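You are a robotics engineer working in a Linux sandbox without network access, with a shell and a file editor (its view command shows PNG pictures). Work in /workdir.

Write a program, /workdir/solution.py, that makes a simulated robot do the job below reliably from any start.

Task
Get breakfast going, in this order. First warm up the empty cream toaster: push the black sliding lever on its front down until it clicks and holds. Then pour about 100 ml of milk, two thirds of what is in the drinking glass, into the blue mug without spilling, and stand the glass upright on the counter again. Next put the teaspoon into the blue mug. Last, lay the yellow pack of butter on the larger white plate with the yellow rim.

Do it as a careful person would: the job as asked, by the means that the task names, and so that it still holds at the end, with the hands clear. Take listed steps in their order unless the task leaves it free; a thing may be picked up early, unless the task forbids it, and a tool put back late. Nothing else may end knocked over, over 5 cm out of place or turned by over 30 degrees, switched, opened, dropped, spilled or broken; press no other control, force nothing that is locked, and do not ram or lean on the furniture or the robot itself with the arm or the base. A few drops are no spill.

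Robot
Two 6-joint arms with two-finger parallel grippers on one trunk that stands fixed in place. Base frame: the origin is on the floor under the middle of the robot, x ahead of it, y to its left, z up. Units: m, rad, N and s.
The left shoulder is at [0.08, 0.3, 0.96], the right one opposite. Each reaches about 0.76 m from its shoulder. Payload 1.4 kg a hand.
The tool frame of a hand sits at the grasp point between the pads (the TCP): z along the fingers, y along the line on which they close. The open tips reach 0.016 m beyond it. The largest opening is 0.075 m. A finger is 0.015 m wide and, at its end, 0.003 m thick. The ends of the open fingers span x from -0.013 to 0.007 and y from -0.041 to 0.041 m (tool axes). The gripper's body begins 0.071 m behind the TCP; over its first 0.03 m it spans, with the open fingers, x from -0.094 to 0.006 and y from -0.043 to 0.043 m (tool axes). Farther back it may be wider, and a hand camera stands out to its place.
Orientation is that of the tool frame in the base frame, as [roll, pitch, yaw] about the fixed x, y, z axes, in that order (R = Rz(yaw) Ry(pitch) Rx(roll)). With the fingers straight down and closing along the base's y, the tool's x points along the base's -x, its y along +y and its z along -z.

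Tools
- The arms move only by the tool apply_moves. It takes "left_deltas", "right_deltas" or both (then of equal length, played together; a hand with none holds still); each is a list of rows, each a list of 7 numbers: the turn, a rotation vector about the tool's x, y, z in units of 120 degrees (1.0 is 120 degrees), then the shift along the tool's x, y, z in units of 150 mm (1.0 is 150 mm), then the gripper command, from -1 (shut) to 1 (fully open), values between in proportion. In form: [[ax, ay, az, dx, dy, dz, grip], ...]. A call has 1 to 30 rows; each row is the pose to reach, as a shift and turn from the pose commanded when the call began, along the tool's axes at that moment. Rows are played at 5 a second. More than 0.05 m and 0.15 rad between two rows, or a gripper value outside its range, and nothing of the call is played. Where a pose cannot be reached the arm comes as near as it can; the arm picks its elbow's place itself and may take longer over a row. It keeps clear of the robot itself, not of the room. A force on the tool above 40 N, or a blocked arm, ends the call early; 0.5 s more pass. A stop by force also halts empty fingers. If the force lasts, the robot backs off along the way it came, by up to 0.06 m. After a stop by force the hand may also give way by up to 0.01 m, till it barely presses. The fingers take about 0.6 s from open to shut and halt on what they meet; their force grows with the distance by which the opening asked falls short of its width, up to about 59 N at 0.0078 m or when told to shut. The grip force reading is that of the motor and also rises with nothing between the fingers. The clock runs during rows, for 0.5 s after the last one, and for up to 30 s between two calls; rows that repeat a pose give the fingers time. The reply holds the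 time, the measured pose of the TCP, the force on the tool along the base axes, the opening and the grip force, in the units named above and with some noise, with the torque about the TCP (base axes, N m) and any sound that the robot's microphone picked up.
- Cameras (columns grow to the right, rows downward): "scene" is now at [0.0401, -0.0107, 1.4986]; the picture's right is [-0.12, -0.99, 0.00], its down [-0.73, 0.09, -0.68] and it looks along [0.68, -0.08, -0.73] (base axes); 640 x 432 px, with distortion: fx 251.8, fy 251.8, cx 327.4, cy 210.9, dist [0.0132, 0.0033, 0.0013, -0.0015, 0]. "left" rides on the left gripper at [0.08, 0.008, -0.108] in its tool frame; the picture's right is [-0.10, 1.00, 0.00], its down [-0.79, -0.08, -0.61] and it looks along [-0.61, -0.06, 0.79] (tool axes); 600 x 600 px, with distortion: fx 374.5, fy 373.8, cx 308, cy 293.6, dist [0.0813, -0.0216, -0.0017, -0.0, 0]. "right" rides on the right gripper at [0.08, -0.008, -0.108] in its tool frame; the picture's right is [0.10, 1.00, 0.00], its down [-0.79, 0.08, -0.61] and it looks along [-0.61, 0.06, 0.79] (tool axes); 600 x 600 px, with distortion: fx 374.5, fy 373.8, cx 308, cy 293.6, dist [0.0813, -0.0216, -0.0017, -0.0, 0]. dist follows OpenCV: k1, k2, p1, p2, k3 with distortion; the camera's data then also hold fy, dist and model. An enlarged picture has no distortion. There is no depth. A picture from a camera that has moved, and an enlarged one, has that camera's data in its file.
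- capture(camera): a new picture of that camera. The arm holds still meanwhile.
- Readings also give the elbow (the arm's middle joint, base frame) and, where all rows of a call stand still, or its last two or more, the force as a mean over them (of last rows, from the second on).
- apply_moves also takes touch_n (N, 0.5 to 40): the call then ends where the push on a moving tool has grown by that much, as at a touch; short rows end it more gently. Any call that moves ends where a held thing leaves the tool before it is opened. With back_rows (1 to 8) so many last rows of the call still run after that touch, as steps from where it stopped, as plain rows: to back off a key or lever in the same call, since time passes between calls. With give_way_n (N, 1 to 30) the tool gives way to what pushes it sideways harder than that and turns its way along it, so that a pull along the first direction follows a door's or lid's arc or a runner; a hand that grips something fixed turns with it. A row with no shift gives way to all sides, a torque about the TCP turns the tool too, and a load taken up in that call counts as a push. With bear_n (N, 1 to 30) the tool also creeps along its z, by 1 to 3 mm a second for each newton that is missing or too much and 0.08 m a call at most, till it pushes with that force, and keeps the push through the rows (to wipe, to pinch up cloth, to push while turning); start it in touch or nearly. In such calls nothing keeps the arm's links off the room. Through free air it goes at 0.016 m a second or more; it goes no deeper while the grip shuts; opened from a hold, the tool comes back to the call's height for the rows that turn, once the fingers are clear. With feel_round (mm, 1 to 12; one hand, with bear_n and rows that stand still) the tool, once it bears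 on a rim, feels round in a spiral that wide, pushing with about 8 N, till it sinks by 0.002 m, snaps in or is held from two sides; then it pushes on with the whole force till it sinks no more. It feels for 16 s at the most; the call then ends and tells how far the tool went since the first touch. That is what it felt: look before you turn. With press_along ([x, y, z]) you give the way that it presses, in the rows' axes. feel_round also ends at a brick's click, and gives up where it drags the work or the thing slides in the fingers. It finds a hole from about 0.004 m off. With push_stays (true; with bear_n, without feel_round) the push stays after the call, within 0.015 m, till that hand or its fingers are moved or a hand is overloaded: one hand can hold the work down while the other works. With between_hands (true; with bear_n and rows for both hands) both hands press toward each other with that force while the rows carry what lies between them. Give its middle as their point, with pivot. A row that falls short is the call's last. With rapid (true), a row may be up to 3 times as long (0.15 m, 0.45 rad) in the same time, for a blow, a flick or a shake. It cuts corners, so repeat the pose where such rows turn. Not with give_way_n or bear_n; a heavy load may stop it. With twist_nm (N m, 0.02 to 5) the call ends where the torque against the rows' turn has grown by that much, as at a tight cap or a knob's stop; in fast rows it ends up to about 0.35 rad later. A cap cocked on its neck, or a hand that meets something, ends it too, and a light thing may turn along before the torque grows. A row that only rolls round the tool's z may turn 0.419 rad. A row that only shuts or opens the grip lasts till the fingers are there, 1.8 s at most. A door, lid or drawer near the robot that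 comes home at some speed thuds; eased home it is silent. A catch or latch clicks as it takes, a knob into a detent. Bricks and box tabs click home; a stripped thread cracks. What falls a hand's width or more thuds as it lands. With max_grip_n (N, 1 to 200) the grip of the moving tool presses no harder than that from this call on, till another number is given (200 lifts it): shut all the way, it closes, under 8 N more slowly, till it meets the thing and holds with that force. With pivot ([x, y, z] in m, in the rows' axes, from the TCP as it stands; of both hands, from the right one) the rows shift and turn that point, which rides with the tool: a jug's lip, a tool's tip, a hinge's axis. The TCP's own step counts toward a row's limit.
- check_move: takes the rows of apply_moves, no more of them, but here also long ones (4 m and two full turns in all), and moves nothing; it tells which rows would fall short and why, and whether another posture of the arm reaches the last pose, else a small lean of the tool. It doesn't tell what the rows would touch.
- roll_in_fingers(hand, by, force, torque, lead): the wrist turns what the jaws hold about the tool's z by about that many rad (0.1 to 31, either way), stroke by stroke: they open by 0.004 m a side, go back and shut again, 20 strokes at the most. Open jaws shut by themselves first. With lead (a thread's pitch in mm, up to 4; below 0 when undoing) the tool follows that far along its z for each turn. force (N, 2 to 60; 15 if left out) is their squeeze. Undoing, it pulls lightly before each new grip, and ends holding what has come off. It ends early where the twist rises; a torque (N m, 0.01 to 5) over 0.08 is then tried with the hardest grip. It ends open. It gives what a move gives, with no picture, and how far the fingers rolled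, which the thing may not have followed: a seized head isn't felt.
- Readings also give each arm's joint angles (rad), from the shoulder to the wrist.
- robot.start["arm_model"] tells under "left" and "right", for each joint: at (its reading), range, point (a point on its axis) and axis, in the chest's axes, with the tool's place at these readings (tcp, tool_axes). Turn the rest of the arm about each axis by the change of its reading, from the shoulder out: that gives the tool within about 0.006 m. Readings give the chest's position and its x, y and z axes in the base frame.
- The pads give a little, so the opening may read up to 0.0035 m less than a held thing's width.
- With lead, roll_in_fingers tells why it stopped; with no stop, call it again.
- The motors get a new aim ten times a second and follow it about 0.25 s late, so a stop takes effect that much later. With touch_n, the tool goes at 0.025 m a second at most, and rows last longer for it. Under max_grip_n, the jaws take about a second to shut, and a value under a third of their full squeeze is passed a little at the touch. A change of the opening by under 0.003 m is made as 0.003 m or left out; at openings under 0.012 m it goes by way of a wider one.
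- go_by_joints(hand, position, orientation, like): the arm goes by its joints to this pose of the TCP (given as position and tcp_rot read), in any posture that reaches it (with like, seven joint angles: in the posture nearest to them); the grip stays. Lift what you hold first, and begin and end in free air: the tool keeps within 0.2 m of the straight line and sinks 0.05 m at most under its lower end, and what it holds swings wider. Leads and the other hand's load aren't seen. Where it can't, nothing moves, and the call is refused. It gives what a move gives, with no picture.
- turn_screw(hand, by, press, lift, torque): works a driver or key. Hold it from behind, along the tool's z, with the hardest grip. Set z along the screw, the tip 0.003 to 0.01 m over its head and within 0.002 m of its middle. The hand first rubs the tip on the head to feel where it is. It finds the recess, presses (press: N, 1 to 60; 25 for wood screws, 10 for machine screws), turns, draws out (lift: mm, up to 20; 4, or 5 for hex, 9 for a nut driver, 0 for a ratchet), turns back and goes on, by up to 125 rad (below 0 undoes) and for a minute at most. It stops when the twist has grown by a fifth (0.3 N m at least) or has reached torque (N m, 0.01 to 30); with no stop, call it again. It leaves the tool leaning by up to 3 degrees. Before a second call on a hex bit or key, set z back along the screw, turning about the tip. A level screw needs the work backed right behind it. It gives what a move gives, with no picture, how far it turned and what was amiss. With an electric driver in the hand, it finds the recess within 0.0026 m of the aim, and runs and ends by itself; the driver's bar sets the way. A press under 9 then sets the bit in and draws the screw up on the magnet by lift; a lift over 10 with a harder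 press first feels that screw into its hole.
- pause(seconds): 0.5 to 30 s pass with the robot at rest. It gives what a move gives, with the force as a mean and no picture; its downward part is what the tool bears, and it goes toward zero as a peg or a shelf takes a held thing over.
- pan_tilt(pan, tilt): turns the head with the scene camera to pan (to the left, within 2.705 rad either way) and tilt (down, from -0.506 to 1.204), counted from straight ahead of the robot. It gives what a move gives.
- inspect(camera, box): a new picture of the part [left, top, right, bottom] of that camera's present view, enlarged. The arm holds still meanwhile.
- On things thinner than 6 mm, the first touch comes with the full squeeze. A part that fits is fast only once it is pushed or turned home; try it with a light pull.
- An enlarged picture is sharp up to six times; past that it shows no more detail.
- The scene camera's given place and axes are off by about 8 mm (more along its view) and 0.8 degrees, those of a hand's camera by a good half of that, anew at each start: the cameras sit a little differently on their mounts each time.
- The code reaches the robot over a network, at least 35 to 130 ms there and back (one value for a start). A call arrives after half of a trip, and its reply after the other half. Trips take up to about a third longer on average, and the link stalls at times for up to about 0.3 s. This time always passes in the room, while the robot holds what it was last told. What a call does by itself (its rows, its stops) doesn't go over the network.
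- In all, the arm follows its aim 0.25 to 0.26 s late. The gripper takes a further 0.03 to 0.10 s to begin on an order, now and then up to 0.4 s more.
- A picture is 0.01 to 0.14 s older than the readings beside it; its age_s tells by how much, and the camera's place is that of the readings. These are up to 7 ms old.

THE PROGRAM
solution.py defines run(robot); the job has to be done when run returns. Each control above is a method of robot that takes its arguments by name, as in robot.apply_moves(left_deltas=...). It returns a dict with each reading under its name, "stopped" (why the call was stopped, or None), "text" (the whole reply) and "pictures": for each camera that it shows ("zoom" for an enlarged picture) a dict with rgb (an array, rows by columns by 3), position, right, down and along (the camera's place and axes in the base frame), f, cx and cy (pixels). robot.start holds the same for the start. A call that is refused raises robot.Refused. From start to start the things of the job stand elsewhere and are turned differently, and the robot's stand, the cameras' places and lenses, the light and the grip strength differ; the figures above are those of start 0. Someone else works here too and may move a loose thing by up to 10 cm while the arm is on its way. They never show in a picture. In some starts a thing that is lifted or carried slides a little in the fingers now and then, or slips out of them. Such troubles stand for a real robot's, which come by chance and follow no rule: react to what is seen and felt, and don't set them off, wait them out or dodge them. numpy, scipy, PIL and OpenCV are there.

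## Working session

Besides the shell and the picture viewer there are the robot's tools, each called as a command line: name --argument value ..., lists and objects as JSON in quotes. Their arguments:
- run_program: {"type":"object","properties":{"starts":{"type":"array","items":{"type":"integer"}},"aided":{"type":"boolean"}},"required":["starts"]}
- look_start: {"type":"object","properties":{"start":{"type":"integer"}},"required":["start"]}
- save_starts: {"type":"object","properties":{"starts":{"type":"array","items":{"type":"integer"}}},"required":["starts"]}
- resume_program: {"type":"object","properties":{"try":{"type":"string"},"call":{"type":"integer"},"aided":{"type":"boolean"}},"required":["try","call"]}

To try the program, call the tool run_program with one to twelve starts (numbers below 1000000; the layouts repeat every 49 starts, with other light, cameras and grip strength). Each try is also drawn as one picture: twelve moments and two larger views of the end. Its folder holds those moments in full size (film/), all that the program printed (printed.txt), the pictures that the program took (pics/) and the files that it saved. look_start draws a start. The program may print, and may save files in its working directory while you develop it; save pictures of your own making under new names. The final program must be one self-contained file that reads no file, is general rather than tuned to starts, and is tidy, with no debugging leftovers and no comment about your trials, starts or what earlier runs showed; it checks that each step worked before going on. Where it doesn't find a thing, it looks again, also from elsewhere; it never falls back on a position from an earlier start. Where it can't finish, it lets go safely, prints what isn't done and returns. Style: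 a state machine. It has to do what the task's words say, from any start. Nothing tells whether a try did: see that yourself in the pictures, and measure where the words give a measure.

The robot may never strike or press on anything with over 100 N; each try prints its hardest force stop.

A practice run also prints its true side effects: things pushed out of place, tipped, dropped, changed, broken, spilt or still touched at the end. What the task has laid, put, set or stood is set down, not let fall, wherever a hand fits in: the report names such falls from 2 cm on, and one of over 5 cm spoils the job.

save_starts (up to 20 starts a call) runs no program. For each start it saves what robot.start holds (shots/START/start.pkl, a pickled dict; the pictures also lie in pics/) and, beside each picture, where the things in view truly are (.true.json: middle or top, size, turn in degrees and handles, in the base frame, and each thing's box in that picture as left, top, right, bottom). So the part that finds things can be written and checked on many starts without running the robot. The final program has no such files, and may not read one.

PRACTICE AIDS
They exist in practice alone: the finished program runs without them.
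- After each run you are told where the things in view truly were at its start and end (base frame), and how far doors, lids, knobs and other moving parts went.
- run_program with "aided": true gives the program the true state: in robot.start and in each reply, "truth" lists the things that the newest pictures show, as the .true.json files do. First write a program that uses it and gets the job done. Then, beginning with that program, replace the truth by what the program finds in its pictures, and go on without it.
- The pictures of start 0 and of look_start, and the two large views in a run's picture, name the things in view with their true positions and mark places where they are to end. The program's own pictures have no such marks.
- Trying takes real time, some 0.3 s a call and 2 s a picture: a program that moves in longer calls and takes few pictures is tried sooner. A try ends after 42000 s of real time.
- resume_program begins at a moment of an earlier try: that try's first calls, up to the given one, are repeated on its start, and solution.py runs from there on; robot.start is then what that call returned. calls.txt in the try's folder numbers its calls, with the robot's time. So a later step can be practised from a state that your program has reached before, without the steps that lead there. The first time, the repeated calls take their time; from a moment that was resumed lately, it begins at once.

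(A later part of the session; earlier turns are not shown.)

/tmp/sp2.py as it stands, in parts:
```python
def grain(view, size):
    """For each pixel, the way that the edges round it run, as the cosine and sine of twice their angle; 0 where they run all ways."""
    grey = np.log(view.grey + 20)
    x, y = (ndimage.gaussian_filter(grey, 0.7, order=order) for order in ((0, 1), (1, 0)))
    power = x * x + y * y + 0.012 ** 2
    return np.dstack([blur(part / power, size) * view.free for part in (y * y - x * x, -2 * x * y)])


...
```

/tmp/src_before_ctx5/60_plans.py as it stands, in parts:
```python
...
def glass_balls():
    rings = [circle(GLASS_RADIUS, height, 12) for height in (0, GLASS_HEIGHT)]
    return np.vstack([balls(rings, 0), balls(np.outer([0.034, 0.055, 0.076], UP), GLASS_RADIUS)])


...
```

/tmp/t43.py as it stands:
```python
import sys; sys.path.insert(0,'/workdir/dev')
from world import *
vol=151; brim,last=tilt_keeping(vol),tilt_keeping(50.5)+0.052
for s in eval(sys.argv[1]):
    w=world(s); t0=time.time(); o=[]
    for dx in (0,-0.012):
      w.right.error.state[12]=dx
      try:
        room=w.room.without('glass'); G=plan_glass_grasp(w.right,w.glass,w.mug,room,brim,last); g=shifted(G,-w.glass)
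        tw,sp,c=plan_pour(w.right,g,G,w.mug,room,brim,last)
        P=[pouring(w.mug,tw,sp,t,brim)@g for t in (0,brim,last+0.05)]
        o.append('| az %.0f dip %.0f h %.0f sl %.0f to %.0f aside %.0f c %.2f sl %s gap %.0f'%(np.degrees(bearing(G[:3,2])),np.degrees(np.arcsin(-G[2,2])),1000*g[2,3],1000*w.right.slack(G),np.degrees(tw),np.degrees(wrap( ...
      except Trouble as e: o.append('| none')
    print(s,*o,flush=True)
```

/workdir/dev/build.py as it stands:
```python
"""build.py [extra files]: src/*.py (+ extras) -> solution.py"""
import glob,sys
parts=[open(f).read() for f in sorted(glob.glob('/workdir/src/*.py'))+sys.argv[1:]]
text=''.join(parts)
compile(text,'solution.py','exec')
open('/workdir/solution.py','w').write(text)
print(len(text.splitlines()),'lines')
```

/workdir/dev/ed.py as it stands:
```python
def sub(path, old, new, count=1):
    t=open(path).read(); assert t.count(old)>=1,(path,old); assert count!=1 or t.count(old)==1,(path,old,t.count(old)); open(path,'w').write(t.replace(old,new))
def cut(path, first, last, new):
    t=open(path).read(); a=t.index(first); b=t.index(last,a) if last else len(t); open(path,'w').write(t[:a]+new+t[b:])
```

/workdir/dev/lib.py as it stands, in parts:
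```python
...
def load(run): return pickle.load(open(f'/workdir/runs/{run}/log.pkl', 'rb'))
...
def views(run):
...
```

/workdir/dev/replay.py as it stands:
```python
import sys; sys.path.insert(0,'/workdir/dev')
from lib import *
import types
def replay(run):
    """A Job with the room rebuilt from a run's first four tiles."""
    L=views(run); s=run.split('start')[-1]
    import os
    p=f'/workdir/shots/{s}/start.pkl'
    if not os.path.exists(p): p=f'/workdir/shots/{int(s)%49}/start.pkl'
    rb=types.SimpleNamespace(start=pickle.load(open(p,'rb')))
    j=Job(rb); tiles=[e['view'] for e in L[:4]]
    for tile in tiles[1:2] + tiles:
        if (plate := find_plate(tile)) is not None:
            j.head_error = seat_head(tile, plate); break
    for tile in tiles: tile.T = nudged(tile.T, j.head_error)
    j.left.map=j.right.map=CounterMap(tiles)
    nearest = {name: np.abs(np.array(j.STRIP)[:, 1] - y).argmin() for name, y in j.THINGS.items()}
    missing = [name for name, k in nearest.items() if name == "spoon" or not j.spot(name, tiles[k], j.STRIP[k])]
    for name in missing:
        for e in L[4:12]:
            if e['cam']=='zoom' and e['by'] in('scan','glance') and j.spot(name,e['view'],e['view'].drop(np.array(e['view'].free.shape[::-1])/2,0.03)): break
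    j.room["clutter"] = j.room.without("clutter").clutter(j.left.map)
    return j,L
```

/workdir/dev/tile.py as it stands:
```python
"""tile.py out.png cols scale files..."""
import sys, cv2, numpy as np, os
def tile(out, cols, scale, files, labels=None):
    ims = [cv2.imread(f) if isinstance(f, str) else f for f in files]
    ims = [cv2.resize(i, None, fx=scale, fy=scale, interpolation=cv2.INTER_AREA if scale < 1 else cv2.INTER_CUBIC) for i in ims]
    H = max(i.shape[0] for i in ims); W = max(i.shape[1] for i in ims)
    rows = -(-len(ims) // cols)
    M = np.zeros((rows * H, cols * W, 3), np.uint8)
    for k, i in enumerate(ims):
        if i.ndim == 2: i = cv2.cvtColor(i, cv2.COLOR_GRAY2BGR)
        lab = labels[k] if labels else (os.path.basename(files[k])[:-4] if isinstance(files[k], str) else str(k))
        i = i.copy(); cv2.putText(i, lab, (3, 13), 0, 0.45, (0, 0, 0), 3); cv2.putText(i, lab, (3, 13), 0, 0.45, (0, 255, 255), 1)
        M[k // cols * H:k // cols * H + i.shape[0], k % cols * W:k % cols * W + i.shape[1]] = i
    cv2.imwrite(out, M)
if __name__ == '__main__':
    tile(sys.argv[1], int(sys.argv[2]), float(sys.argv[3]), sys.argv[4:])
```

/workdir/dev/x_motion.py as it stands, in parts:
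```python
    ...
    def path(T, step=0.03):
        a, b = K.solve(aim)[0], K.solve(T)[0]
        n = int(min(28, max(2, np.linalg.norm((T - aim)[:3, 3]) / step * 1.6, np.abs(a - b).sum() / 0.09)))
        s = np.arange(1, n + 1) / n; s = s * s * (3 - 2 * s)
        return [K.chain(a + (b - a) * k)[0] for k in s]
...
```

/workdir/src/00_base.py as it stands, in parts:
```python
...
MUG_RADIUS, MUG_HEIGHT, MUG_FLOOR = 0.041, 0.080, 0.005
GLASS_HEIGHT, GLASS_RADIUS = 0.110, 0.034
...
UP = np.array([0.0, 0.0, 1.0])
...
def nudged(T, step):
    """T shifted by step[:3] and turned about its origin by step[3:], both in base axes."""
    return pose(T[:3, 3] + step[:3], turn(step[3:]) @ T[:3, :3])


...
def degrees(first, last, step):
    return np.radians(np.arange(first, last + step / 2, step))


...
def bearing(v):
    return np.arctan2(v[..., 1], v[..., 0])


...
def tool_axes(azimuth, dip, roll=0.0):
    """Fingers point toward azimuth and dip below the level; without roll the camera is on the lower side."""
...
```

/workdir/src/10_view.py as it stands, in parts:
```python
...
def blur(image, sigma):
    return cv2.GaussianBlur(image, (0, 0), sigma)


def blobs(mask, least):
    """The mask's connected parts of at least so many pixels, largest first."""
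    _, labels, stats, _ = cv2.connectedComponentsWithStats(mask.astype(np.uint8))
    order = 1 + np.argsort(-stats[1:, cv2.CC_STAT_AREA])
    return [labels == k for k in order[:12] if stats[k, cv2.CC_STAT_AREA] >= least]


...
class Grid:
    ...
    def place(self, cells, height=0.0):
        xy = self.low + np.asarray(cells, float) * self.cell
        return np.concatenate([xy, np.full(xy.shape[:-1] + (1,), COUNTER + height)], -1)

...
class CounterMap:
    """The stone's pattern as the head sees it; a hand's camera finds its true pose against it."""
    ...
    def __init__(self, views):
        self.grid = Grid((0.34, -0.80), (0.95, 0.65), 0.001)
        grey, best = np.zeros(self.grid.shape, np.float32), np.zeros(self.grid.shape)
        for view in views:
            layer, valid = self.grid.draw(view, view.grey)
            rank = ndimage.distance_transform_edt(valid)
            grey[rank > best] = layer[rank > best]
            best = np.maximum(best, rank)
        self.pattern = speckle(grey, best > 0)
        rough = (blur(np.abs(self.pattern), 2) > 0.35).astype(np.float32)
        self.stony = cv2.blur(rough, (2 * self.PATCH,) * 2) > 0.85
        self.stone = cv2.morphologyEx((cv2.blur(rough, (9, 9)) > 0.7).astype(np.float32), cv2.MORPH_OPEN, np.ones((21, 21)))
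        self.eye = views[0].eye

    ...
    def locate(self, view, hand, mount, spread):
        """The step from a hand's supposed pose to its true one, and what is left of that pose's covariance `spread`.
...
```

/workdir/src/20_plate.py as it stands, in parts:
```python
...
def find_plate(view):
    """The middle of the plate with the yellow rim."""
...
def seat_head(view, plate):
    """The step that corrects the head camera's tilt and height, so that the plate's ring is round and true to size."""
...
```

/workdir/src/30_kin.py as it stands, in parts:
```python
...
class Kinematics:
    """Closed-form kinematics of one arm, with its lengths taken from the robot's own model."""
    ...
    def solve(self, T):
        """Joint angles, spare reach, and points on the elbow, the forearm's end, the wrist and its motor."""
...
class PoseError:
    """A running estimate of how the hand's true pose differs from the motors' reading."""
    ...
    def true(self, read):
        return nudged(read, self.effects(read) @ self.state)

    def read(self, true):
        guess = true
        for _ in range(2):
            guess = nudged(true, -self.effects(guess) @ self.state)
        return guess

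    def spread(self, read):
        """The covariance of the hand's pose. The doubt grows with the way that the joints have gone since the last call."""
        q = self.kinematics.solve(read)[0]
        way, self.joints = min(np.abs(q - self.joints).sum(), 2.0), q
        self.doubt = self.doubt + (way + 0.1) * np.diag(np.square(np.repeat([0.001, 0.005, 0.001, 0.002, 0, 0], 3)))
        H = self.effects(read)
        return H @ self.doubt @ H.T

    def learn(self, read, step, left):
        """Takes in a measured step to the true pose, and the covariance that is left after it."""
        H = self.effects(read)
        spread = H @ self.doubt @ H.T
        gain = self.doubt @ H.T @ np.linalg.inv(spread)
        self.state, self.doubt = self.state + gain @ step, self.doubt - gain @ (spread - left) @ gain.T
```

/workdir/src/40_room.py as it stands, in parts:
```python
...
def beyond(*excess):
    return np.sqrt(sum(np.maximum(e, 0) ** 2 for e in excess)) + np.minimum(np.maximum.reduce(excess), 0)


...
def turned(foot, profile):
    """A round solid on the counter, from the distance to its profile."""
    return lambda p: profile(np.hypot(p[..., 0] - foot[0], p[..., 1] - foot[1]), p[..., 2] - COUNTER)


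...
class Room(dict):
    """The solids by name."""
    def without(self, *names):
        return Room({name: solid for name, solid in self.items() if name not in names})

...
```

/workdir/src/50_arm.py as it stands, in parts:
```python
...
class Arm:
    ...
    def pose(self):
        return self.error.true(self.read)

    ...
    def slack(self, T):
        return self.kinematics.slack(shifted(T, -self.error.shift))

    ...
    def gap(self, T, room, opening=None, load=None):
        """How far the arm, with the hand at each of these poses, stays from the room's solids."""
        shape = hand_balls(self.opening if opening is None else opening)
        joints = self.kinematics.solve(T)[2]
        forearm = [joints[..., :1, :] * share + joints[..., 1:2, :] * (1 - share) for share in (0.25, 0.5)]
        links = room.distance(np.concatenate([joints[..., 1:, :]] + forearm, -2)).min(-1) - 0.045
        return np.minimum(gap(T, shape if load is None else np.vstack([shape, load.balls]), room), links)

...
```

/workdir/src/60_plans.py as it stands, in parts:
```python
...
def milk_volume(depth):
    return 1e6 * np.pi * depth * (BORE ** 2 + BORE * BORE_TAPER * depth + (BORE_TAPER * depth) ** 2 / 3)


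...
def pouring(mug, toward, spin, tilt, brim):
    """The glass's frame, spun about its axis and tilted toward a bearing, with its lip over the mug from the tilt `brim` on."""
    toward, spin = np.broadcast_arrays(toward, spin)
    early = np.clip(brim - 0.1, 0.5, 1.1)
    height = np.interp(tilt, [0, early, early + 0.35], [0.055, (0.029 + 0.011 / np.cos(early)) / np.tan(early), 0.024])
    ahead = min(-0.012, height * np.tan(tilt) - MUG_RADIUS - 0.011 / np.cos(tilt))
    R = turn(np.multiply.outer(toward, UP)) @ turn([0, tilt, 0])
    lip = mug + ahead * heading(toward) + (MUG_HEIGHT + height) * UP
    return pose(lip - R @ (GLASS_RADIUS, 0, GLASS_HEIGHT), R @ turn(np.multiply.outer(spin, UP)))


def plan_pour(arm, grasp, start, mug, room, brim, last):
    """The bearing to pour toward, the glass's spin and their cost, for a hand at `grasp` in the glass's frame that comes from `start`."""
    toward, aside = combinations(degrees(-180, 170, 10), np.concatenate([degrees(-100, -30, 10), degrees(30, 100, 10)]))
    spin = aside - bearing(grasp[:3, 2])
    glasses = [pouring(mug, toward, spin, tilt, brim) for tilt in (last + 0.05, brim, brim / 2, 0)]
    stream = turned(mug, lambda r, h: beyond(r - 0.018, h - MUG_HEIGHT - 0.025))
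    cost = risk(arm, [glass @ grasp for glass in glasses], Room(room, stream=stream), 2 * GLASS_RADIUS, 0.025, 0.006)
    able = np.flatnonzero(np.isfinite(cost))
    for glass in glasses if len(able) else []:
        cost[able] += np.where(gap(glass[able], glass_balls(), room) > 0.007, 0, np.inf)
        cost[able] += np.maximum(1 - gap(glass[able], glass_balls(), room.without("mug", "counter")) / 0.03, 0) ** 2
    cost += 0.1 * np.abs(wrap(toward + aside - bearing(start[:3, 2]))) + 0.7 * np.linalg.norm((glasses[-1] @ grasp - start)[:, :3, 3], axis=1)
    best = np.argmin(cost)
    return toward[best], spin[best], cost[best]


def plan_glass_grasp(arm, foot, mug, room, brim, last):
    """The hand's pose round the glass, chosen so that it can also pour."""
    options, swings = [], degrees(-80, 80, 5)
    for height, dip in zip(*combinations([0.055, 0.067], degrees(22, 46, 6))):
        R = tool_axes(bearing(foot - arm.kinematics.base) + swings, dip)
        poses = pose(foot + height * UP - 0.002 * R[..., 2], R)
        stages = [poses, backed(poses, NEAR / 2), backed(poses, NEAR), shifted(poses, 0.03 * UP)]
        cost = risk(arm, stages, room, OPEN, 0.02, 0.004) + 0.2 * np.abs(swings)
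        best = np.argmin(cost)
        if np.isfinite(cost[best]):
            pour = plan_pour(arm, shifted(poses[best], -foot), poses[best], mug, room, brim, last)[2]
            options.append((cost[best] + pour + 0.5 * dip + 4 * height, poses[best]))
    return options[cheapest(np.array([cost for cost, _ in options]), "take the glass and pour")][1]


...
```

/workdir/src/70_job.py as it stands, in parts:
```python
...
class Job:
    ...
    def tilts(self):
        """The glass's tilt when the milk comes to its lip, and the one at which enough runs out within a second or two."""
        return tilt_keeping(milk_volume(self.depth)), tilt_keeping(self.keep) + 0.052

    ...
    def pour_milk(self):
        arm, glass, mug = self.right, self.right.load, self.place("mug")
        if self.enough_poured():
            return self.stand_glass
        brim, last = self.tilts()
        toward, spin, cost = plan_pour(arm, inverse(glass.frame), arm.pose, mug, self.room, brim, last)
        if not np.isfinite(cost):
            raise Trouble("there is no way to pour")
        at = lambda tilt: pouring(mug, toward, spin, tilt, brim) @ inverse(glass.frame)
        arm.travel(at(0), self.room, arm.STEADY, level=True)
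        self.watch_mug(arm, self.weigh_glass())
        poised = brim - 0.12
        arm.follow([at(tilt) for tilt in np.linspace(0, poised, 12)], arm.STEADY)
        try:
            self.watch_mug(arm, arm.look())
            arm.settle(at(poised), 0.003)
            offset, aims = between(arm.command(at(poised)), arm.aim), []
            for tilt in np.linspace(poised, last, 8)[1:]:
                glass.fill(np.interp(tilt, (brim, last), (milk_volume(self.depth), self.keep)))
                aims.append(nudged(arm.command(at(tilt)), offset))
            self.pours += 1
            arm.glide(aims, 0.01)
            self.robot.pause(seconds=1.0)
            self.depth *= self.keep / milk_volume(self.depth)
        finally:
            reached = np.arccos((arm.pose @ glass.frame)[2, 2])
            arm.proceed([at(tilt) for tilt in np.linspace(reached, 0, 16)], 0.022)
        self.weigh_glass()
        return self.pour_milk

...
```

View /tmp/a.png

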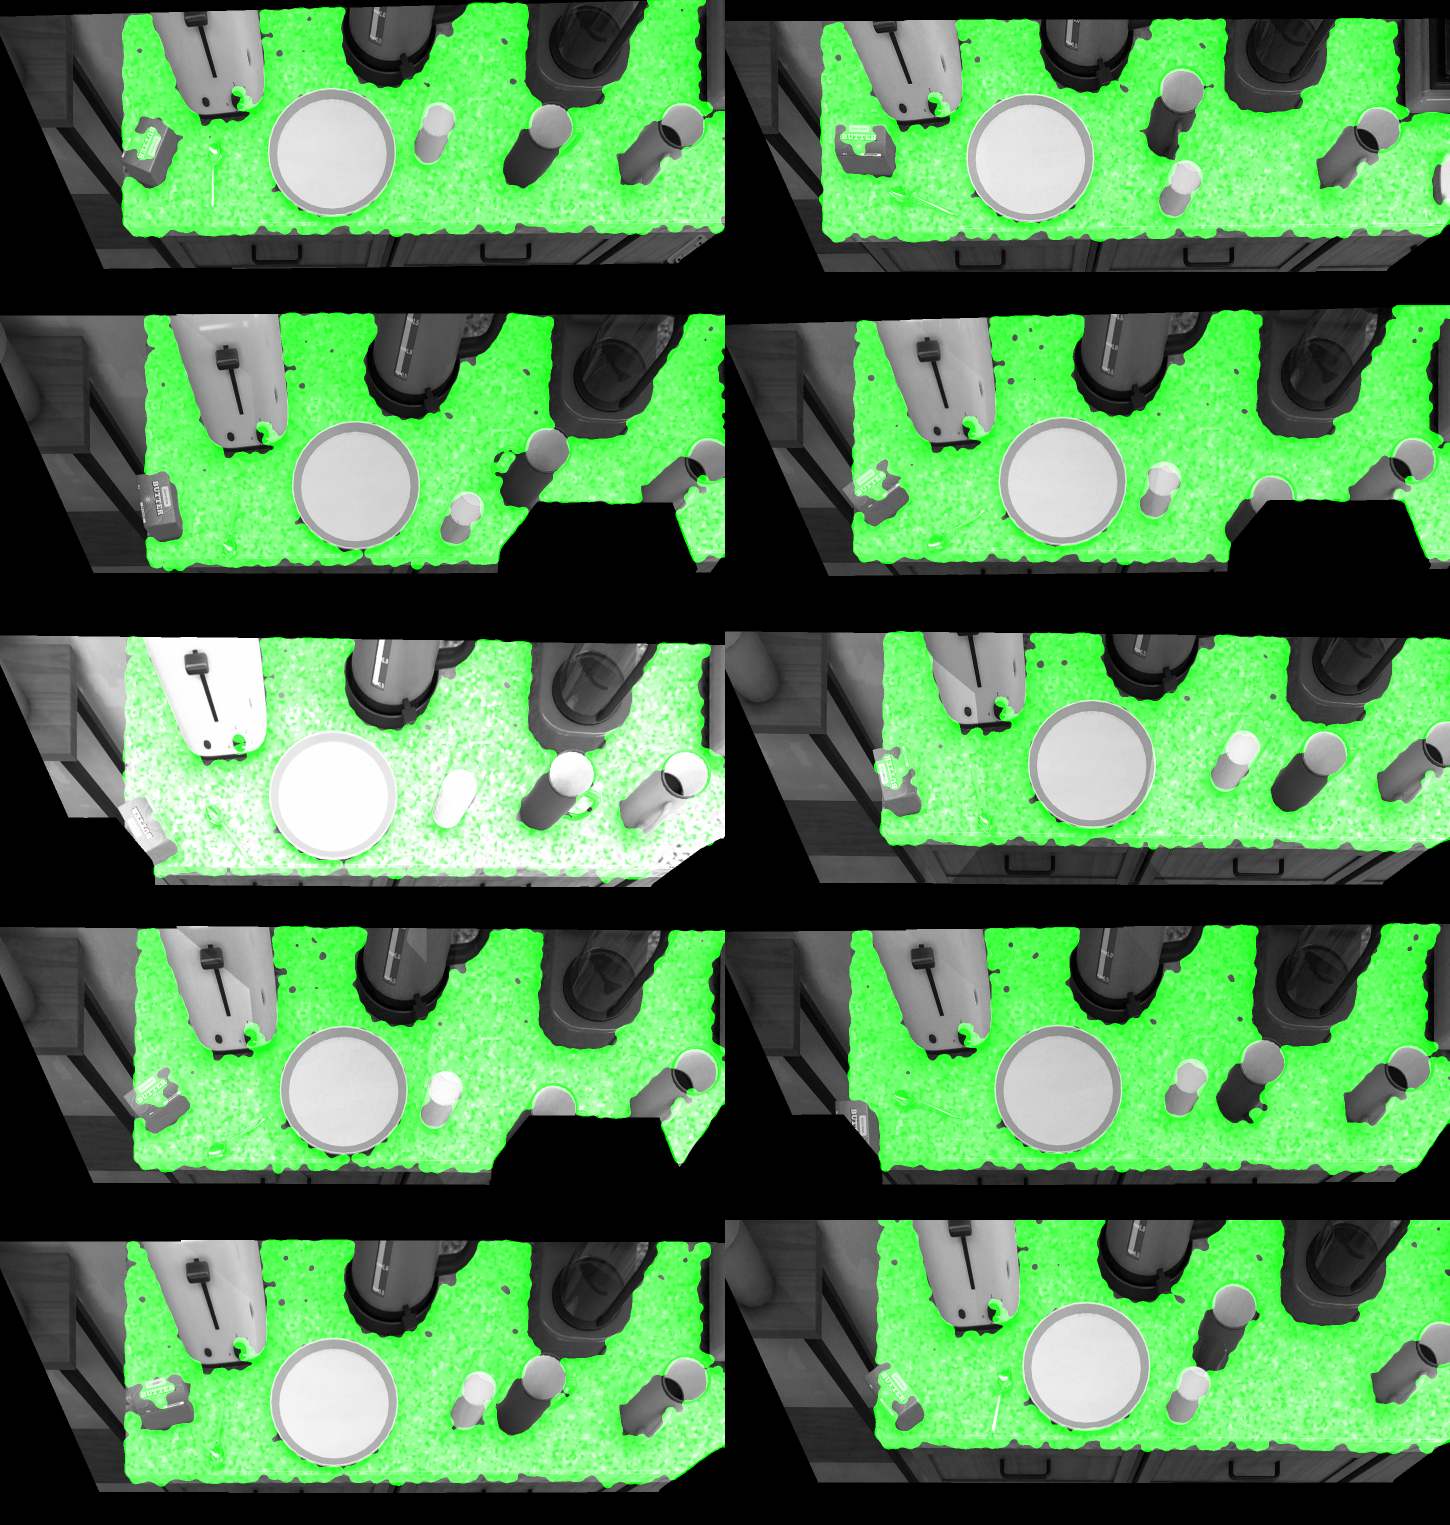

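```bash
cd /workdir && cat /tmp/t42.py && grep -n "stony\|\.stone\|bare(" src/*.py
```

```text
import sys; sys.path.insert(0,'/workdir/dev')
from lib import *
# the new localiser on recorded views
for s in sys.argv[1:]:
    L=views(s); M=CounterMap([e['view'] for e in L[:4]]); st=pickle.load(open(f'/workdir/shots/{int(s)%49}/start.pkl','rb'))
    E={c:PoseError(Kinematics(st['arm_model'][c],np.array(st['chest position']))) for c in('left','right')}; o=[]; t0=time.time(); n=0
    for i,e in enumerate(L):
        if e['cam']=='zoom': continue
        er=E[e['cam']]; S=er.spread(e['read']); T0=e['view'].T; f=M.locate(e['view'],er.true(e['read']),e['mount'],S); n+=1
        if f: er.learn(e['read'],*f)
        d=1000*np.linalg.norm((er.true(e['read'])-e['pose'])[:3,3])
        o.append('%d%s:%s/%.0f'%(i,'' if e['located'] else '!','%.0f'%(f[0]@np.linalg.solve(S,f[0])) if f else '-',d))
    print(s,*o,'%.2fs each'%((time.time()-t0)/n))
src/10_view.py:131:        self.stony = cv2.blur(rough, (2 * self.PATCH,) * 2) > 0.85
src/10_view.py:132:        self.stone = cv2.morphologyEx((cv2.blur(rough, (9, 9)) > 0.7).astype(np.float32), cv2.MORPH_OPEN, np.ones((21, 21)))
src/10_view.py:135:    def bare(self, points):
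src/10_view.py:137:        return sample(self.stone, (points[..., 1::-1] - self.grid.low[::-1]) / self.grid.cell) > 0.5
src/10_view.py:150:        whole &= self.stony[corner[0]:end[0], corner[1]:end[1]]
src/40_room.py:71:        stone = counter_map.bare(shadows)
src/60_plans.py:155:    stone = sample(arm.map.stony.astype(np.float32), (spots[..., 1::-1] - grid.low[::-1]) / grid.cell) * (rays[..., 2] < -0.22)
src/60_plans.py:247:    cost[(gap(frames, load.shape, room) < 0) | ((away > 0) & ~arm.map.bare(frames[:, :3, 3]))] = np.inf
```

```bash
cd /workdir && cat > /tmp/t42.py <<'EOF'
import sys; sys.path.insert(0,'/workdir/dev')
from lib import *
def tiles_of(L):
    tiles=[e['view'] for e in L[:4]]; he=np.zeros(6)
    for t in tiles[1:2] + tiles:
        if (plate := find_plate(t)) is not None:
            he = seat_head(t, plate); break
    for t in tiles: t.T = nudged(t.T, he)
    return tiles
for s in sys.argv[1:]:
    L=views(s); M=CounterMap(tiles_of(L)); st=pickle.load(open(f'/workdir/shots/{int(s)%49}/start.pkl','rb'))
    E={c:PoseError(Kinematics(st['arm_model'][c],np.array(st['chest position']))) for c in('left','right')}; o=[]; t0=time.time(); n=0
    for i,e in enumerate(L):
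        if e['cam']=='zoom': continue
        er=E[e['cam']]; S=er.spread(e['read']); T0=e['view'].T; f=M.locate(e['view'],er.true(e['read']),e['mount'],S); n+=1
        if f: er.learn(e['read'],*f)
        d=1000*np.linalg.norm((er.true(e['read'])-e['pose'])[:3,3])
        o.append('%d%s:%s/%.0f'%(i,'' if e['located'] else '!','%.0f'%(f[0]@np.linalg.solve(S,f[0])) if f else '-',d))
    print(s,*o,'%.2fs each'%((time.time()-t0)/n))
EOF
python3 /tmp/t42.py 19 24 4 7 1 > /tmp/old.txt
python3 - <<'EOF'
import sys; sys.path.insert(0,'dev')
from ed import *
s=open('src/10_view.py').read()
a=s.index("        rough = (blur(np.abs(self.pattern)"); b=s.index("        self.eye = views[0].eye")
s=s[:a]+"""        grain = np.sqrt(np.abs(cv2.cornerMinEigenVal(blur(grey, 1.2), 9)))
        stone = np.uint8(blur(np.float32(grain > 0.3 * np.percentile(grain[best > 0], 80)), 5) > 0.62)
        for operation in (cv2.MORPH_OPEN, cv2.MORPH_CLOSE):
            stone = cv2.morphologyEx(stone, operation, cv2.getStructuringElement(cv2.MORPH_ELLIPSE, (21, 21)))
        self.stone = np.float32(np.any(blobs(stone, 4000), axis=0)) * (best > 0)
        self.stony = cv2.blur(self.stone, (2 * self.PATCH,) * 2) > 0.85
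"""+s[b:]
open('src/10_view.py','w').write(s)
EOF
python3 /tmp/t42.py 19 24 4 7 1 > /tmp/new.txt; cat /tmp/old.txt; echo; cat /tmp/new.txt
```

```text
19 6:10/0 7:3/0 8!:-/0 12:5/0 0.68s each
24 6:3/0 7:4/0 8!:-/0 12:6/0 13:1/0 14:0/0 15:1/0 16:1/0 17:0/0 18:8/0 19:2/0 20:5/0 23:1/0 24:0/0 25:1/0 26:2/0 27:0/0 28:7/0 29:1/0 30:4/0 33:1/0 34:0/0 35:0/0 36:0/0 37:0/0 38:7/0 39:4/0 40:7/0 43:2/0 44:0/0 45:1/0 46:0/0 47:0/0 48:7/0 49:1/0 50:5/0 53:0/0 54:0/0 55:0/0 56:0/0 57:0/0 58:10/0 59:1/0 60:5/0 63:1/0 64:0/0 65:1/0 66:0/0 67:0/0 68:7/0 69:2/0 70:4/0 0.33s each
4 6:5/3 7:11/2 8:0/3 11!:-/0 12!:-/0 13:6/2 15:5/3 16:2/3 17:6/3 18:2/3 19:1/3 20:17/3 22!:7/6 24:6/5 25:1/5 27:4/5 28:3/3 29:1/3 30:19/3 34:4/3 35:1/3 36:2/3 37:1/3 38:0/3 39:22/4 41:4/3 42:0/3 44:1/3 45:2/3 46:0/3 47:9/5 50:4/4 52:0/4 54:1/4 58:2/3 59:2/3 62:2/3 63:2/3 66:2/3 67:1/3 70:1/3 71:1/3 74:1/3 75:0/3 78:1/3 79:2/3 0.31s each
7 6:6/12 7:94/3 8!:2/3 11:4/5 13:4/3 14:1/3 15:1/3 16:0/3 17:0/3 18:5/3 20:2/3 22!:3/5 23:2/4 25:1/4 26:3/4 27:1/3 28:4/3 32:28/3 33:2/3 34:1/3 35:1/3 36:1/3 37:2/3 38:0/3 41:2/3 42:2/3 43:0/3 44:0/3 45:2/3 46:3/3 47:1/3 50:1/3 51:4/3 52:1/3 53:1/3 54:2/3 55:2/3 56:0/3 59:2/3 60:5/3 61:1/3 62:0/3 63:3/3 64:3/3 65:1/3 68:3/3 69:4/3 70:1/3 71:1/3 72:2/3 73:1/3 74:1/3 77:1/3 78:0/3 79:3/3 80:1/3 81:1/3 82:2/3 83:4/3 0.33s each
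1 6:2/3 7:6/3 8:0/4 11:2/3 13:3/3 14:0/3 15:1/3 16:1/3 17:0/3 18:8/3 20:2/3 22:2/4 23:0/4 25:2/3 26:0/3 28:6/4 30:1/4 31:0/4 33:1/3 34:1/3 35:1/3 36:2/3 40:3/3 41:5/3 42:1/3 43:1/3 44:1/3 45:1/3 46:1/3 50:1/3 51:3/3 52:1/3 53:0/3 54:2/3 55:4/3 57:2/3 58:0/3 60:1/4 61:1/3 62:0/3 63:0/3 66:2/4 68:0/4 70:1/4 74:2/3 75:3/3 76!:1/4 77!:2/3 78:4/3 80:4/3 81!:1/3 82!:-/3 0.33s each

19 6:10/1 7:2/0 8!:0/1 12:5/2 0.43s each
24 6:3/0 7:4/0 8!:-/0 12:6/0 13:1/0 14:0/0 15:1/0 16:1/0 17:0/0 18:8/0 19:2/0 20:5/0 23:1/0 24:0/0 25:1/0 26:2/0 27:0/0 28:7/0 29:1/0 30:4/1 33:1/0 34:0/0 35:0/0 36:0/0 37:0/0 38:8/0 39:4/0 40:7/0 43:2/0 44:0/0 45:1/0 46:0/0 47:0/0 48:8/0 49:1/0 50:5/0 53:0/0 54:0/0 55:0/0 56:0/0 57:0/0 58:10/0 59:1/0 60:5/0 63:1/0 64:0/0 65:0/0 66:0/0 67:0/0 68:7/0 69:2/0 70:4/0 0.34s each
4 6:4/3 7:9/3 8:0/3 11!:-/0 12!:-/0 13:6/2 15:5/3 16:2/3 17:5/3 18:1/3 19:0/3 20:13/3 22!:6/7 24:4/5 25:1/5 27:3/5 28:2/3 29:2/3 30:18/3 34:4/3 35:1/3 36:2/3 37:1/3 38:0/3 39:21/4 41:4/3 42:0/3 44:2/3 45:2/3 46:0/3 47:7/5 50:4/4 52:0/4 54:0/4 58:2/3 59:2/3 62:2/3 63:1/3 66:2/3 67:2/3 70:1/3 71:1/3 74:1/3 75:0/3 78:1/3 79:1/3 0.29s each
7 6:9/3 7:23/4 8!:-/3 11:4/6 13:4/3 14:1/3 15:1/3 16:0/3 17:0/3 18:4/3 20:2/4 22!:1/4 23:0/4 25:2/4 26:2/4 27:3/3 28:3/3 32:12/3 33:3/3 34:1/3 35:1/3 36:1/3 37:2/3 38:0/3 41:1/3 42:2/3 43:1/3 44:0/3 45:2/3 46:2/3 47:1/3 50:1/3 51:4/3 52:0/3 53:1/3 54:2/3 55:2/3 56:0/3 59:2/3 60:6/3 61:1/3 62:0/3 63:2/3 64:3/3 65:1/3 68:2/3 69:4/3 70:1/3 71:1/3 72:2/3 73:1/3 74:1/3 77:1/3 78:1/3 79:3/3 80:0/3 81:1/3 82:2/3 83:4/3 0.32s each
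1 6:2/3 7:6/3 8:0/4 11:2/4 13:3/3 14:0/3 15:1/3 16:1/3 17:0/3 18:8/3 20:2/3 22:2/4 23:0/4 25:2/3 26:0/3 28:6/4 30:1/4 31:0/4 33:1/3 34:1/3 35:1/3 36:2/3 40:3/3 41:6/3 42:1/3 43:1/3 44:1/3 45:1/3 46:1/3 50:0/3 51:3/3 52:1/3 53:1/3 54:1/3 55:3/3 57:2/3 58:0/3 60:1/4 61:1/3 62:0/3 63:0/3 66:2/4 68:0/4 70:1/4 74:2/3 75:4/3 76!:1/3 77!:1/3 78:4/3 80:5/3 81!:0/3 82!:-/3 0.31s each
```

```bash
cd /workdir && cat > /tmp/t57.py <<'EOF'
import sys; sys.path.insert(0,'/workdir/dev')
from replay import *
j,L=replay(sys.argv[1])
arm=j.right; room=j.room.without('glass'); foot=j.place('glass'); mug=j.place('mug'); print(foot,mug,np.degrees(j.handles))
j.keep=np.mean([milk_volume(j.depth) - 100, milk_volume(j.depth) / 3]); brim,last=j.tilts(); print(np.degrees([brim,last]))
height,dip=float(sys.argv[2]),np.radians(float(sys.argv[3]))
R=tool_axes(bearing(foot - arm.kinematics.base),dip); grasp=pose(height*UP-0.002*R[:,2],R)
stream = turned(mug, lambda r, h: beyond(r - 0.018, h - MUG_HEIGHT - 0.025))
for aside in degrees(30,100,10):
    o=[]
    for tw in degrees(-120,-40,10):
        spin=aside-bearing(grasp[:3,2]); G=np.array([pouring(mug,tw,spin,t,brim) for t in (last+0.05,brim,brim/2,0)]); P=G@grasp
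        sl=arm.slack(P); gs={k:arm.gap(P,Room(x=v),0.068) for k,v in dict(room,stream=stream).items()}
        k=min(gs,key=lambda k:gs[k].min())
        o.append('%4.0f@%d %3.0f%s%d'%(1000*sl.min(),sl.argmin(),1000*gs[k].min(),k[:2],gs[k].argmin()))
    print('%3.0f'%np.degrees(aside),*o,sep=' |')
EOF
python3 /tmp/t57.py 24 0.067 28;  python3 /tmp/t57.py 24 0.067 22; python3 /tmp/t57.py 7 0.067 28; python3 /tmp/t57.py 19 0.067 28
```

```text
[ 0.5351 -0.2425  0.89  ] [ 0.676 -0.231  0.89 ] [140. 150. 160. 170. 180. 330. 340. 350.]
[55.0558 75.8212]
 30 |-246@3 -36cl3 |-206@3  -5cl3 |-158@3  17mu1 |-104@3  17mu1 | -55@1   9mu3 | -66@0   7mu3 | -82@0   7mu3 | -99@0   7mu3 |-118@0   7mu3
 40 |-214@3 -21cl3 |-167@3   7cl3 |-114@3  12mu1 | -61@3  12mu1 | -23@1   9mu2 | -34@0   6mu2 | -53@0   6mu2 | -75@0   6mu2 | -99@0   6mu2
 50 |-175@3  -4cl3 |-123@3   8mu1 | -72@3   8mu1 | -24@3   8mu1 |   6@1   8mu1 |  -4@0   4mu2 | -25@0   4mu2 | -51@0   4mu2 | -81@0   4mu2
 60 |-130@3   1cl3 | -81@3   6mu1 | -36@3   6mu1 |   5@3   6mu1 |  33@2   6mu1 |  25@0   6mu2 |   2@0   3mu2 | -28@0   3mu2 | -65@0   0cl0
 70 | -89@3   4st1 | -46@3   4st1 |  -7@3   4st1 |  27@3   4st1 |  53@2   4st1 |  49@1   4st1 |  26@0   3mu2 |  -6@0   2mu2 | -49@0  -4cl0
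 80 | -54@3  -2st0 | -18@3  -2st0 |  15@3  -2st0 |  43@3  -2st0 |  67@3  -2st0 |  65@1  -2st0 |  48@0  -2st0 |  17@0  -2st0 | -32@0  -4cl0
 90 | -27@3  -9st0 |   4@3  -9st0 |  31@3  -9st0 |  54@3  -9st0 |  73@3  -9st0 |  66@0  -9st0 |  46@0  -9st0 |  27@0  -9st0 | -10@1  -9st0
100 |  -6@3 -13st0 |  19@3 -13st0 |  41@3 -13st0 |  59@3 -13st0 |  69@0 -13st0 |  62@0 -13st0 |  42@0 -13st0 |  23@0 -13st0 | -15@1 -13st0
[ 0.5351 -0.2425  0.89  ] [ 0.676 -0.231  0.89 ] [140. 150. 160. 170. 180. 330. 340. 350.]
[55.0558 75.8212]
 30 |-254@3 -28cl3 |-212@3  -1cl3 |-161@3  17mu1 | -99@3  17mu1 | -48@1   9mu3 | -56@0   8mu3 | -68@0   8mu3 | -82@0   8mu3 | -99@0   8mu3
 40 |-220@3 -12cl3 |-169@3   5cl3 |-109@3  12mu1 | -47@3  12mu1 | -14@1  10mu2 | -22@0   6mu2 | -37@0   6mu2 | -56@0   6mu2 | -77@0   6mu2
 50 |-176@3  -4cl3 |-117@3   9mu1 | -58@3   9mu1 |  -7@3   9mu1 |  19@1   9mu1 |  11@0   5mu2 |  -7@0   5mu2 | -29@0   5mu2 | -57@0   5mu2
 60 |-123@3   1cl3 | -67@3   7mu2 | -18@3   7mu2 |  24@3   7mu2 |  48@1   7mu2 |  41@0   7mu2 |  22@0   4mu2 |  -4@0   4mu2 | -37@0   4mu2
 70 | -74@3   6mu2 | -28@3   6mu2 |  12@3   6mu2 |  47@3   6mu2 |  72@2   6mu2 |  68@0   6mu2 |  48@0   4mu2 |  21@0   3mu2 | -17@0   3mu2
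 80 | -36@3   1st1 |   1@3   1st1 |  35@3   1st1 |  64@3   1st1 |  74@0   1st1 |  81@0   1st1 |  64@0   1st1 |  43@0   1st1 |   6@0   1st1
 90 |  -8@3  -5st0 |  24@3  -6mu0 |  51@3  -6mu0 |  70@0  -6mu0 |  72@0  -6mu0 |  74@0  -6mu0 |  57@0  -6mu0 |  37@0  -5st0 |  18@0  -5st0
100 |  14@3 -10st0 |  40@3 -10st0 |  59@0 -11mu0 |  59@0 -11mu0 |  61@0 -11mu0 |  62@0 -11mu0 |  53@0 -11mu0 |  33@0 -10st0 |  15@0 -10st0
[ 0.5609 -0.257   0.89  ] [ 0.6855 -0.3226  0.89  ] [290.]
[54.9194 75.7353]
 30 |-218@3 -17cl3 |-171@3   3cl3 |-117@3  17mu1 | -63@2  17mu1 | -69@0  17mu1 | -84@0  17mu1 |-101@0  17mu1 |-120@0  17mu1 |-139@0  17mu1
 40 |-180@3  -6cl3 |-128@3   8cl3 | -74@3  12mu1 | -30@2  12mu1 | -37@0  12mu1 | -55@0  12mu1 | -76@0  12mu1 |-100@0  12mu1 |-125@0  12mu1
 50 |-136@3  -6cl3 | -84@3   8mu1 | -36@3   8mu1 |  -0@2   8mu1 |  -6@0   8mu1 | -27@0   8mu1 | -52@0   8mu1 | -81@0   8mu1 |-113@0   8mu1
 60 | -93@3   2cl3 | -47@3   6mu1 |  -6@3   6mu1 |  25@2   6mu1 |  22@0   6mu1 |   0@0   6mu1 | -29@0   6mu1 | -64@0   6mu1 |-103@0   6mu1
 70 | -57@3   4st1 | -18@3   4st1 |  17@3   4st1 |  46@2   4st1 |  45@1   4st1 |  25@0   4st1 |  -5@0   4st1 | -47@0   4st1 | -97@0   3cl0
 80 | -28@3  -2st0 |   5@3  -2st0 |  34@3  -2st0 |  59@3  -2st0 |  61@1  -2st0 |  46@1  -2st0 |  17@0  -2st0 | -28@0  -2st0 | -97@0  -2st0
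 90 |  -6@3  -9st0 |  22@3  -9st0 |  45@3  -9st0 |  65@3  -9st0 |  69@0  -9st0 |  49@0  -9st0 |  30@1  -9st0 |  -7@1  -9st0 |-118@0  -9st0
100 |  10@3 -13st0 |  33@3 -13st0 |  51@3 -13st0 |  65@3 -13st0 |  65@0 -13st0 |  45@0 -13st0 |  26@0 -13st0 |  -9@1 -13st0 |-133@0 -13st0
[ 0.6396 -0.2034  0.89  ] [ 0.6124 -0.3943  0.89  ] [280.]
[54.8937 75.7191]
 30 |-128@3  17mu1 | -78@3  17mu1 | -23@3  17mu1 |  -8@0  17mu1 | -23@0  17mu1 | -39@0  17mu1 | -58@0  17mu1 | -76@0  17mu1 | -94@0  17mu1
 40 | -87@3  12mu1 | -34@3  12mu1 |  18@3  12mu1 |  24@0  12mu1 |   7@0  12mu1 | -14@0  12mu1 | -37@0  12mu1 | -61@0  12mu1 | -85@0  12mu1
 50 | -43@3   8mu1 |   7@3   8mu1 |  50@2   8mu1 |  56@0   8mu1 |  36@0   8mu1 |  12@0   8mu1 | -17@0   8mu1 | -48@0   8mu1 | -78@0   8mu1
 60 |  -3@3   6mu1 |  40@3   6mu1 |  73@0   6mu1 |  84@1   6mu1 |  64@0   6mu1 |  36@0   6mu1 |   2@0   6mu1 | -37@0   6mu1 | -74@0   6mu1
 70 |  29@3   4st1 |  64@0   4st1 |  74@0   4st1 |  85@0   4st1 |  67@0   4st1 |  52@0   4st1 |  20@0   4st1 | -29@0   4st1 | -76@0   4st1
 80 |  55@3  -2st0 |  67@0  -2st0 |  74@0  -2st0 |  78@0  -2st0 |  58@0  -2st0 |  41@0  -2st0 |  27@0  -2st0 | -26@0  -2st0 | -85@0  -2st0
 90 |  68@0  -9st0 |  70@0  -9st0 |  73@0  -9st0 |  72@0  -9st0 |  52@0  -9st0 |  32@0  -9st0 |  14@0  -9st0 | -42@0  -9st0 |-111@0  -9st0
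100 |  51@0 -13st0 |  51@0 -13st0 |  53@0 -13st0 |  54@0 -13st0 |  47@0 -13st0 |  28@0 -13st0 |  10@0 -13st0 |-107@0 -13st0 |-153@0 -13st0
```

```bash
cd /workdir && python3 - <<'EOF'
import sys; sys.path.insert(0,'dev')
from ed import *
p='src/60_plans.py'
sub(p,"""    height = np.interp(tilt, [0, early, early + 0.35], [0.055, (0.029 + 0.011 / np.cos(early)) / np.tan(early), 0.024])
    ahead = min(-0.012, height * np.tan(tilt) - MUG_RADIUS - 0.011 / np.cos(tilt))""",
"""    height = np.interp(tilt, [0, early, early + 0.35], [0.06, (0.029 + 0.015 / np.cos(early)) / np.tan(early), 0.028])
    ahead = min(-0.012, height * np.tan(tilt) - MUG_RADIUS - 0.015 / np.cos(tilt))""")
sub(p,"def plan_pour(arm, grasp, start, mug, room, brim, last):","def plan_pour(arm, grasp, start, mug, room, brim, last, least):")
sub(p,"np.concatenate([degrees(-100, -30, 10), degrees(30, 100, 10)]))","np.concatenate([degrees(-90, -30, 5), degrees(30, 90, 5)]))")
sub(p,"h - MUG_HEIGHT - 0.025))","h - MUG_HEIGHT - 0.028))")
sub(p,"2 * GLASS_RADIUS, 0.025, 0.006)","2 * GLASS_RADIUS, 0.025, least)")
sub(p,"glass_balls(), room) > 0.007, 0, np.inf)","glass_balls(), room) > least, 0, np.inf)")
sub(p,"poses[best], mug, room, brim, last)[2]","poses[best], mug, room, brim, last, 0.005)[2]")
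sub('src/70_job.py',"self.room, brim, last)\n        if not np.isfinite","self.room, brim, last, 0.002)\n        if not np.isfinite")
sub('/tmp/t43.py',"room,brim,last)\n        P=","room,brim,last,0.002)\n        P=")
EOF
(python3 /tmp/t43.py "range(0,20)" > /tmp/o1.txt &  python3 /tmp/t43.py "range(20,40)" > /tmp/o2.txt; wait); cat /tmp/o1.txt /tmp/o2.txt
```

```text
0 | az 10 dip 34 h 56 sl 124 to -90 aside 30 c 0.18 sl [24 28 32] gap 21 | az 10 dip 28 h 68 sl 120 to -90 aside 30 c 0.21 sl [19 21 24] gap 21
1 | az 6 dip 34 h 56 sl 109 to -100 aside 30 c 0.23 sl [26 27 29] gap 21 | az 6 dip 28 h 68 sl 105 to -100 aside 30 c 0.26 sl [21 20 22] gap 21
2 | az 12 dip 34 h 56 sl 107 to -80 aside 30 c 0.21 sl [68 51 32] gap 21 | az 12 dip 34 h 56 sl 113 to -80 aside 30 c 0.21 sl [68 50 31] gap 21
3 | az 10 dip 28 h 68 sl 125 to -80 aside 30 c 0.25 sl [64 51 27] gap 21 | az 10 dip 28 h 68 sl 131 to -80 aside 30 c 0.25 sl [64 49 24] gap 21
4 | az 5 dip 34 h 56 sl 84 to 70 aside -35 c 0.28 sl [54 31 26] gap 19 | az 5 dip 28 h 68 sl 80 to 70 aside -35 c 0.30 sl [57 27 21] gap 18
5 | az 5 dip 34 h 56 sl 112 to -90 aside 30 c 0.16 sl [45 29 26] gap 21 | az 5 dip 28 h 68 sl 108 to -90 aside 30 c 0.20 sl [43 23 19] gap 21
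6 | az 3 dip 28 h 68 sl 102 to -90 aside 30 c 0.16 sl [51 37 31] gap 21 | az 3 dip 28 h 68 sl 108 to -90 aside 30 c 0.17 sl [51 27 22] gap 21
7 | az 5 dip 28 h 68 sl 99 to 70 aside -60 c 0.53 sl [86 28 19] gap 11 | az 5 dip 28 h 56 sl 102 to 70 aside -65 c 0.52 sl [85 34 27] gap 10
8 | az -1 dip 34 h 56 sl 86 to -100 aside 30 c 0.21 sl [41 27 24] gap 21 | az -1 dip 28 h 68 sl 83 to -100 aside 30 c 0.25 sl [38 21 19] gap 21
9 | az 6 dip 34 h 56 sl 109 to -100 aside 35 c 0.30 sl [61 32 26] gap 19 | az 6 dip 28 h 68 sl 105 to -100 aside 35 c 0.31 sl [58 29 23] gap 18
10 | az -4 dip 34 h 56 sl 125 to -100 aside 40 c 0.27 sl [41 23 22] gap 16 | az -4 dip 28 h 68 sl 132 to -100 aside 40 c 0.30 sl [43 20 19] gap 16
11 | az -1 dip 28 h 68 sl 94 to -80 aside 35 c 0.21 sl [81 56 25] gap 18 | az -1 dip 28 h 68 sl 99 to -80 aside 35 c 0.21 sl [81 54 22] gap 18
12 | az 11 dip 28 h 68 sl 120 to -80 aside 35 c 0.21 sl [61 37 26] gap 18 | az 11 dip 28 h 68 sl 126 to -90 aside 35 c 0.23 sl [25 25 30] gap 18
13 | az -11 dip 34 h 68 sl 89 to -60 aside 30 c 0.18 sl [65 46 32] gap 20 | az -11 dip 34 h 68 sl 78 to -60 aside 30 c 0.18 sl [66 44 28] gap 20
14 | az 5 dip 28 h 68 sl 114 to -80 aside 30 c 0.15 sl [44 33 31] gap 21 | az 5 dip 28 h 68 sl 120 to -80 aside 30 c 0.16 sl [36 23 21] gap 21
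15 | az 5 dip 28 h 68 sl 85 to -100 aside 35 c 0.30 sl [46 27 25] gap 18 | az 5 dip 34 h 56 sl 98 to -100 aside 40 c 0.34 sl [41 25 26] gap 16
16 | az 11 dip 28 h 56 sl 95 to -60 aside 70 c 0.62 sl [115  40  28] gap 10 | az 11 dip 28 h 56 sl 100 to -60 aside 70 c 0.66 sl [104  29  17] gap 10
17 | az 18 dip 34 h 56 sl 87 to -90 aside 35 c 0.33 sl [66 34 26] gap 18 | az 18 dip 28 h 68 sl 83 to -90 aside 35 c 0.34 sl [59 30 22] gap 18
18 | az -10 dip 40 h 68 sl 71 to -60 aside 30 c 0.21 sl [73 39 22] gap 21 | az -10 dip 40 h 68 sl 61 to -70 aside 30 c 0.21 sl [47 43 39] gap 21
19 | az 9 dip 28 h 68 sl 115 to -90 aside 40 c 0.32 sl [65 29 23] gap 16 | az 9 dip 28 h 68 sl 104 to -90 aside 45 c 0.37 sl [68 33 29] gap 14
20 | az 5 dip 28 h 68 sl 124 to -80 aside 30 c 0.20 sl [52 55 45] gap 21 | az 5 dip 28 h 68 sl 130 to -80 aside 30 c 0.20 sl [52 53 43] gap 21
21 | az 10 dip 28 h 68 sl 132 to -100 aside 35 c 0.32 sl [34 22 23] gap 18 | az 10 dip 28 h 68 sl 126 to -100 aside 40 c 0.37 sl [41 28 31] gap 16
22 | az 6 dip 34 h 56 sl 98 to -80 aside 30 c 0.16 sl [68 48 29] gap 21 | az 6 dip 34 h 56 sl 103 to -80 aside 30 c 0.16 sl [69 46 27] gap 21
23 | az 12 dip 34 h 56 sl 86 to -80 aside 30 c 0.22 sl [73 49 24] gap 21 | az 12 dip 34 h 56 sl 90 to -80 aside 30 c 0.22 sl [73 47 22] gap 21
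24 | az 6 dip 28 h 68 sl 96 to -80 aside 60 c 0.53 sl [35 27 34] gap 11 | az 6 dip 28 h 68 sl 102 to -80 aside 60 c 0.59 sl [25 16 23] gap 11
25 | az 16 dip 34 h 56 sl 134 to -90 aside 30 c 0.26 sl [62 36 29] gap 21 | az 16 dip 28 h 68 sl 129 to -90 aside 30 c 0.28 sl [52 31 23] gap 21
26 | az 10 dip 34 h 56 sl 130 to -80 aside 30 c 0.21 sl [68 47 28] gap 21 | az 10 dip 34 h 56 sl 119 to -80 aside 30 c 0.21 sl [69 45 25] gap 21
27 | az 17 dip 34 h 56 sl 121 to -80 aside 30 c 0.25 sl [69 47 28] gap 21 | az 17 dip 34 h 56 sl 127 to -80 aside 30 c 0.25 sl [69 45 25] gap 21
28 | az 12 dip 28 h 68 sl 98 to -70 aside 30 c 0.18 sl [66 52 26] gap 21 | az 12 dip 28 h 68 sl 103 to -70 aside 30 c 0.19 sl [67 50 23] gap 21
29 | az 16 dip 34 h 56 sl 126 to -80 aside 30 c 0.23 sl [66 48 32] gap 21 | az 16 dip 34 h 56 sl 132 to -80 aside 30 c 0.23 sl [67 46 30] gap 21
30 | az 16 dip 28 h 68 sl 106 to 70 aside -30 c 0.27 sl [56 39 25] gap 21 | az 16 dip 34 h 56 sl 121 to 80 aside -30 c 0.28 sl [23 23 26] gap 21
31 | az 9 dip 28 h 68 sl 120 to 50 aside -30 c 0.28 sl [66 54 28] gap 21 | az 9 dip 28 h 68 sl 109 to 50 aside -30 c 0.28 sl [68 53 26] gap 21
32 | az 10 dip 34 h 56 sl 120 to 80 aside -35 c 0.30 sl [24 25 29] gap 19 | az 10 dip 28 h 68 sl 116 to 80 aside -35 c 0.33 sl [23 19 23] gap 18
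33 | az 8 dip 28 h 68 sl 84 to -80 aside 30 c 0.17 sl [55 39 25] gap 21 | az 8 dip 28 h 68 sl 89 to -90 aside 30 c 0.20 sl [26 26 28] gap 21
34 | az 10 dip 34 h 56 sl 127 to 60 aside -30 c 0.28 sl [65 39 26] gap 21 | az 10 dip 34 h 56 sl 133 to 70 aside -30 c 0.30 sl [28 29 31] gap 21
35 | az -9 dip 28 h 68 sl 98 to -70 aside 30 c 0.13 sl [68 51 23] gap 21 | az -9 dip 28 h 68 sl 103 to -80 aside 30 c 0.14 sl [56 51 36] gap 21
36 | az 15 dip 28 h 68 sl 124 to 60 aside -30 c 0.25 sl [66 53 27] gap 21 | az 15 dip 28 h 68 sl 130 to 60 aside -30 c 0.25 sl [67 51 24] gap 21
37 | az 3 dip 28 h 68 sl 126 to -70 aside 30 c 0.18 sl [60 51 31] gap 21 | az 3 dip 28 h 68 sl 132 to -70 aside 30 c 0.18 sl [61 49 28] gap 21
38 | az 11 dip 34 h 56 sl 132 to -90 aside 30 c 0.27 sl [67 44 27] gap 21 | az 11 dip 34 h 56 sl 126 to -90 aside 30 c 0.27 sl [68 42 24] gap 21
39 | az 11 dip 28 h 68 sl 73 to -100 aside 30 c 0.30 sl [35 23 22] gap 21 | az 11 dip 34 h 56 sl 86 to -100 aside 35 c 0.33 sl [35 24 25] gap 19
```

```bash
cd /workdir && python3 dev/build.py dev/x_rec.py && python3 dev/undefined.py
```

```text
2005 lines
undefined []
unused []
attrs? {'items'}
1941 lines, longest 157
```

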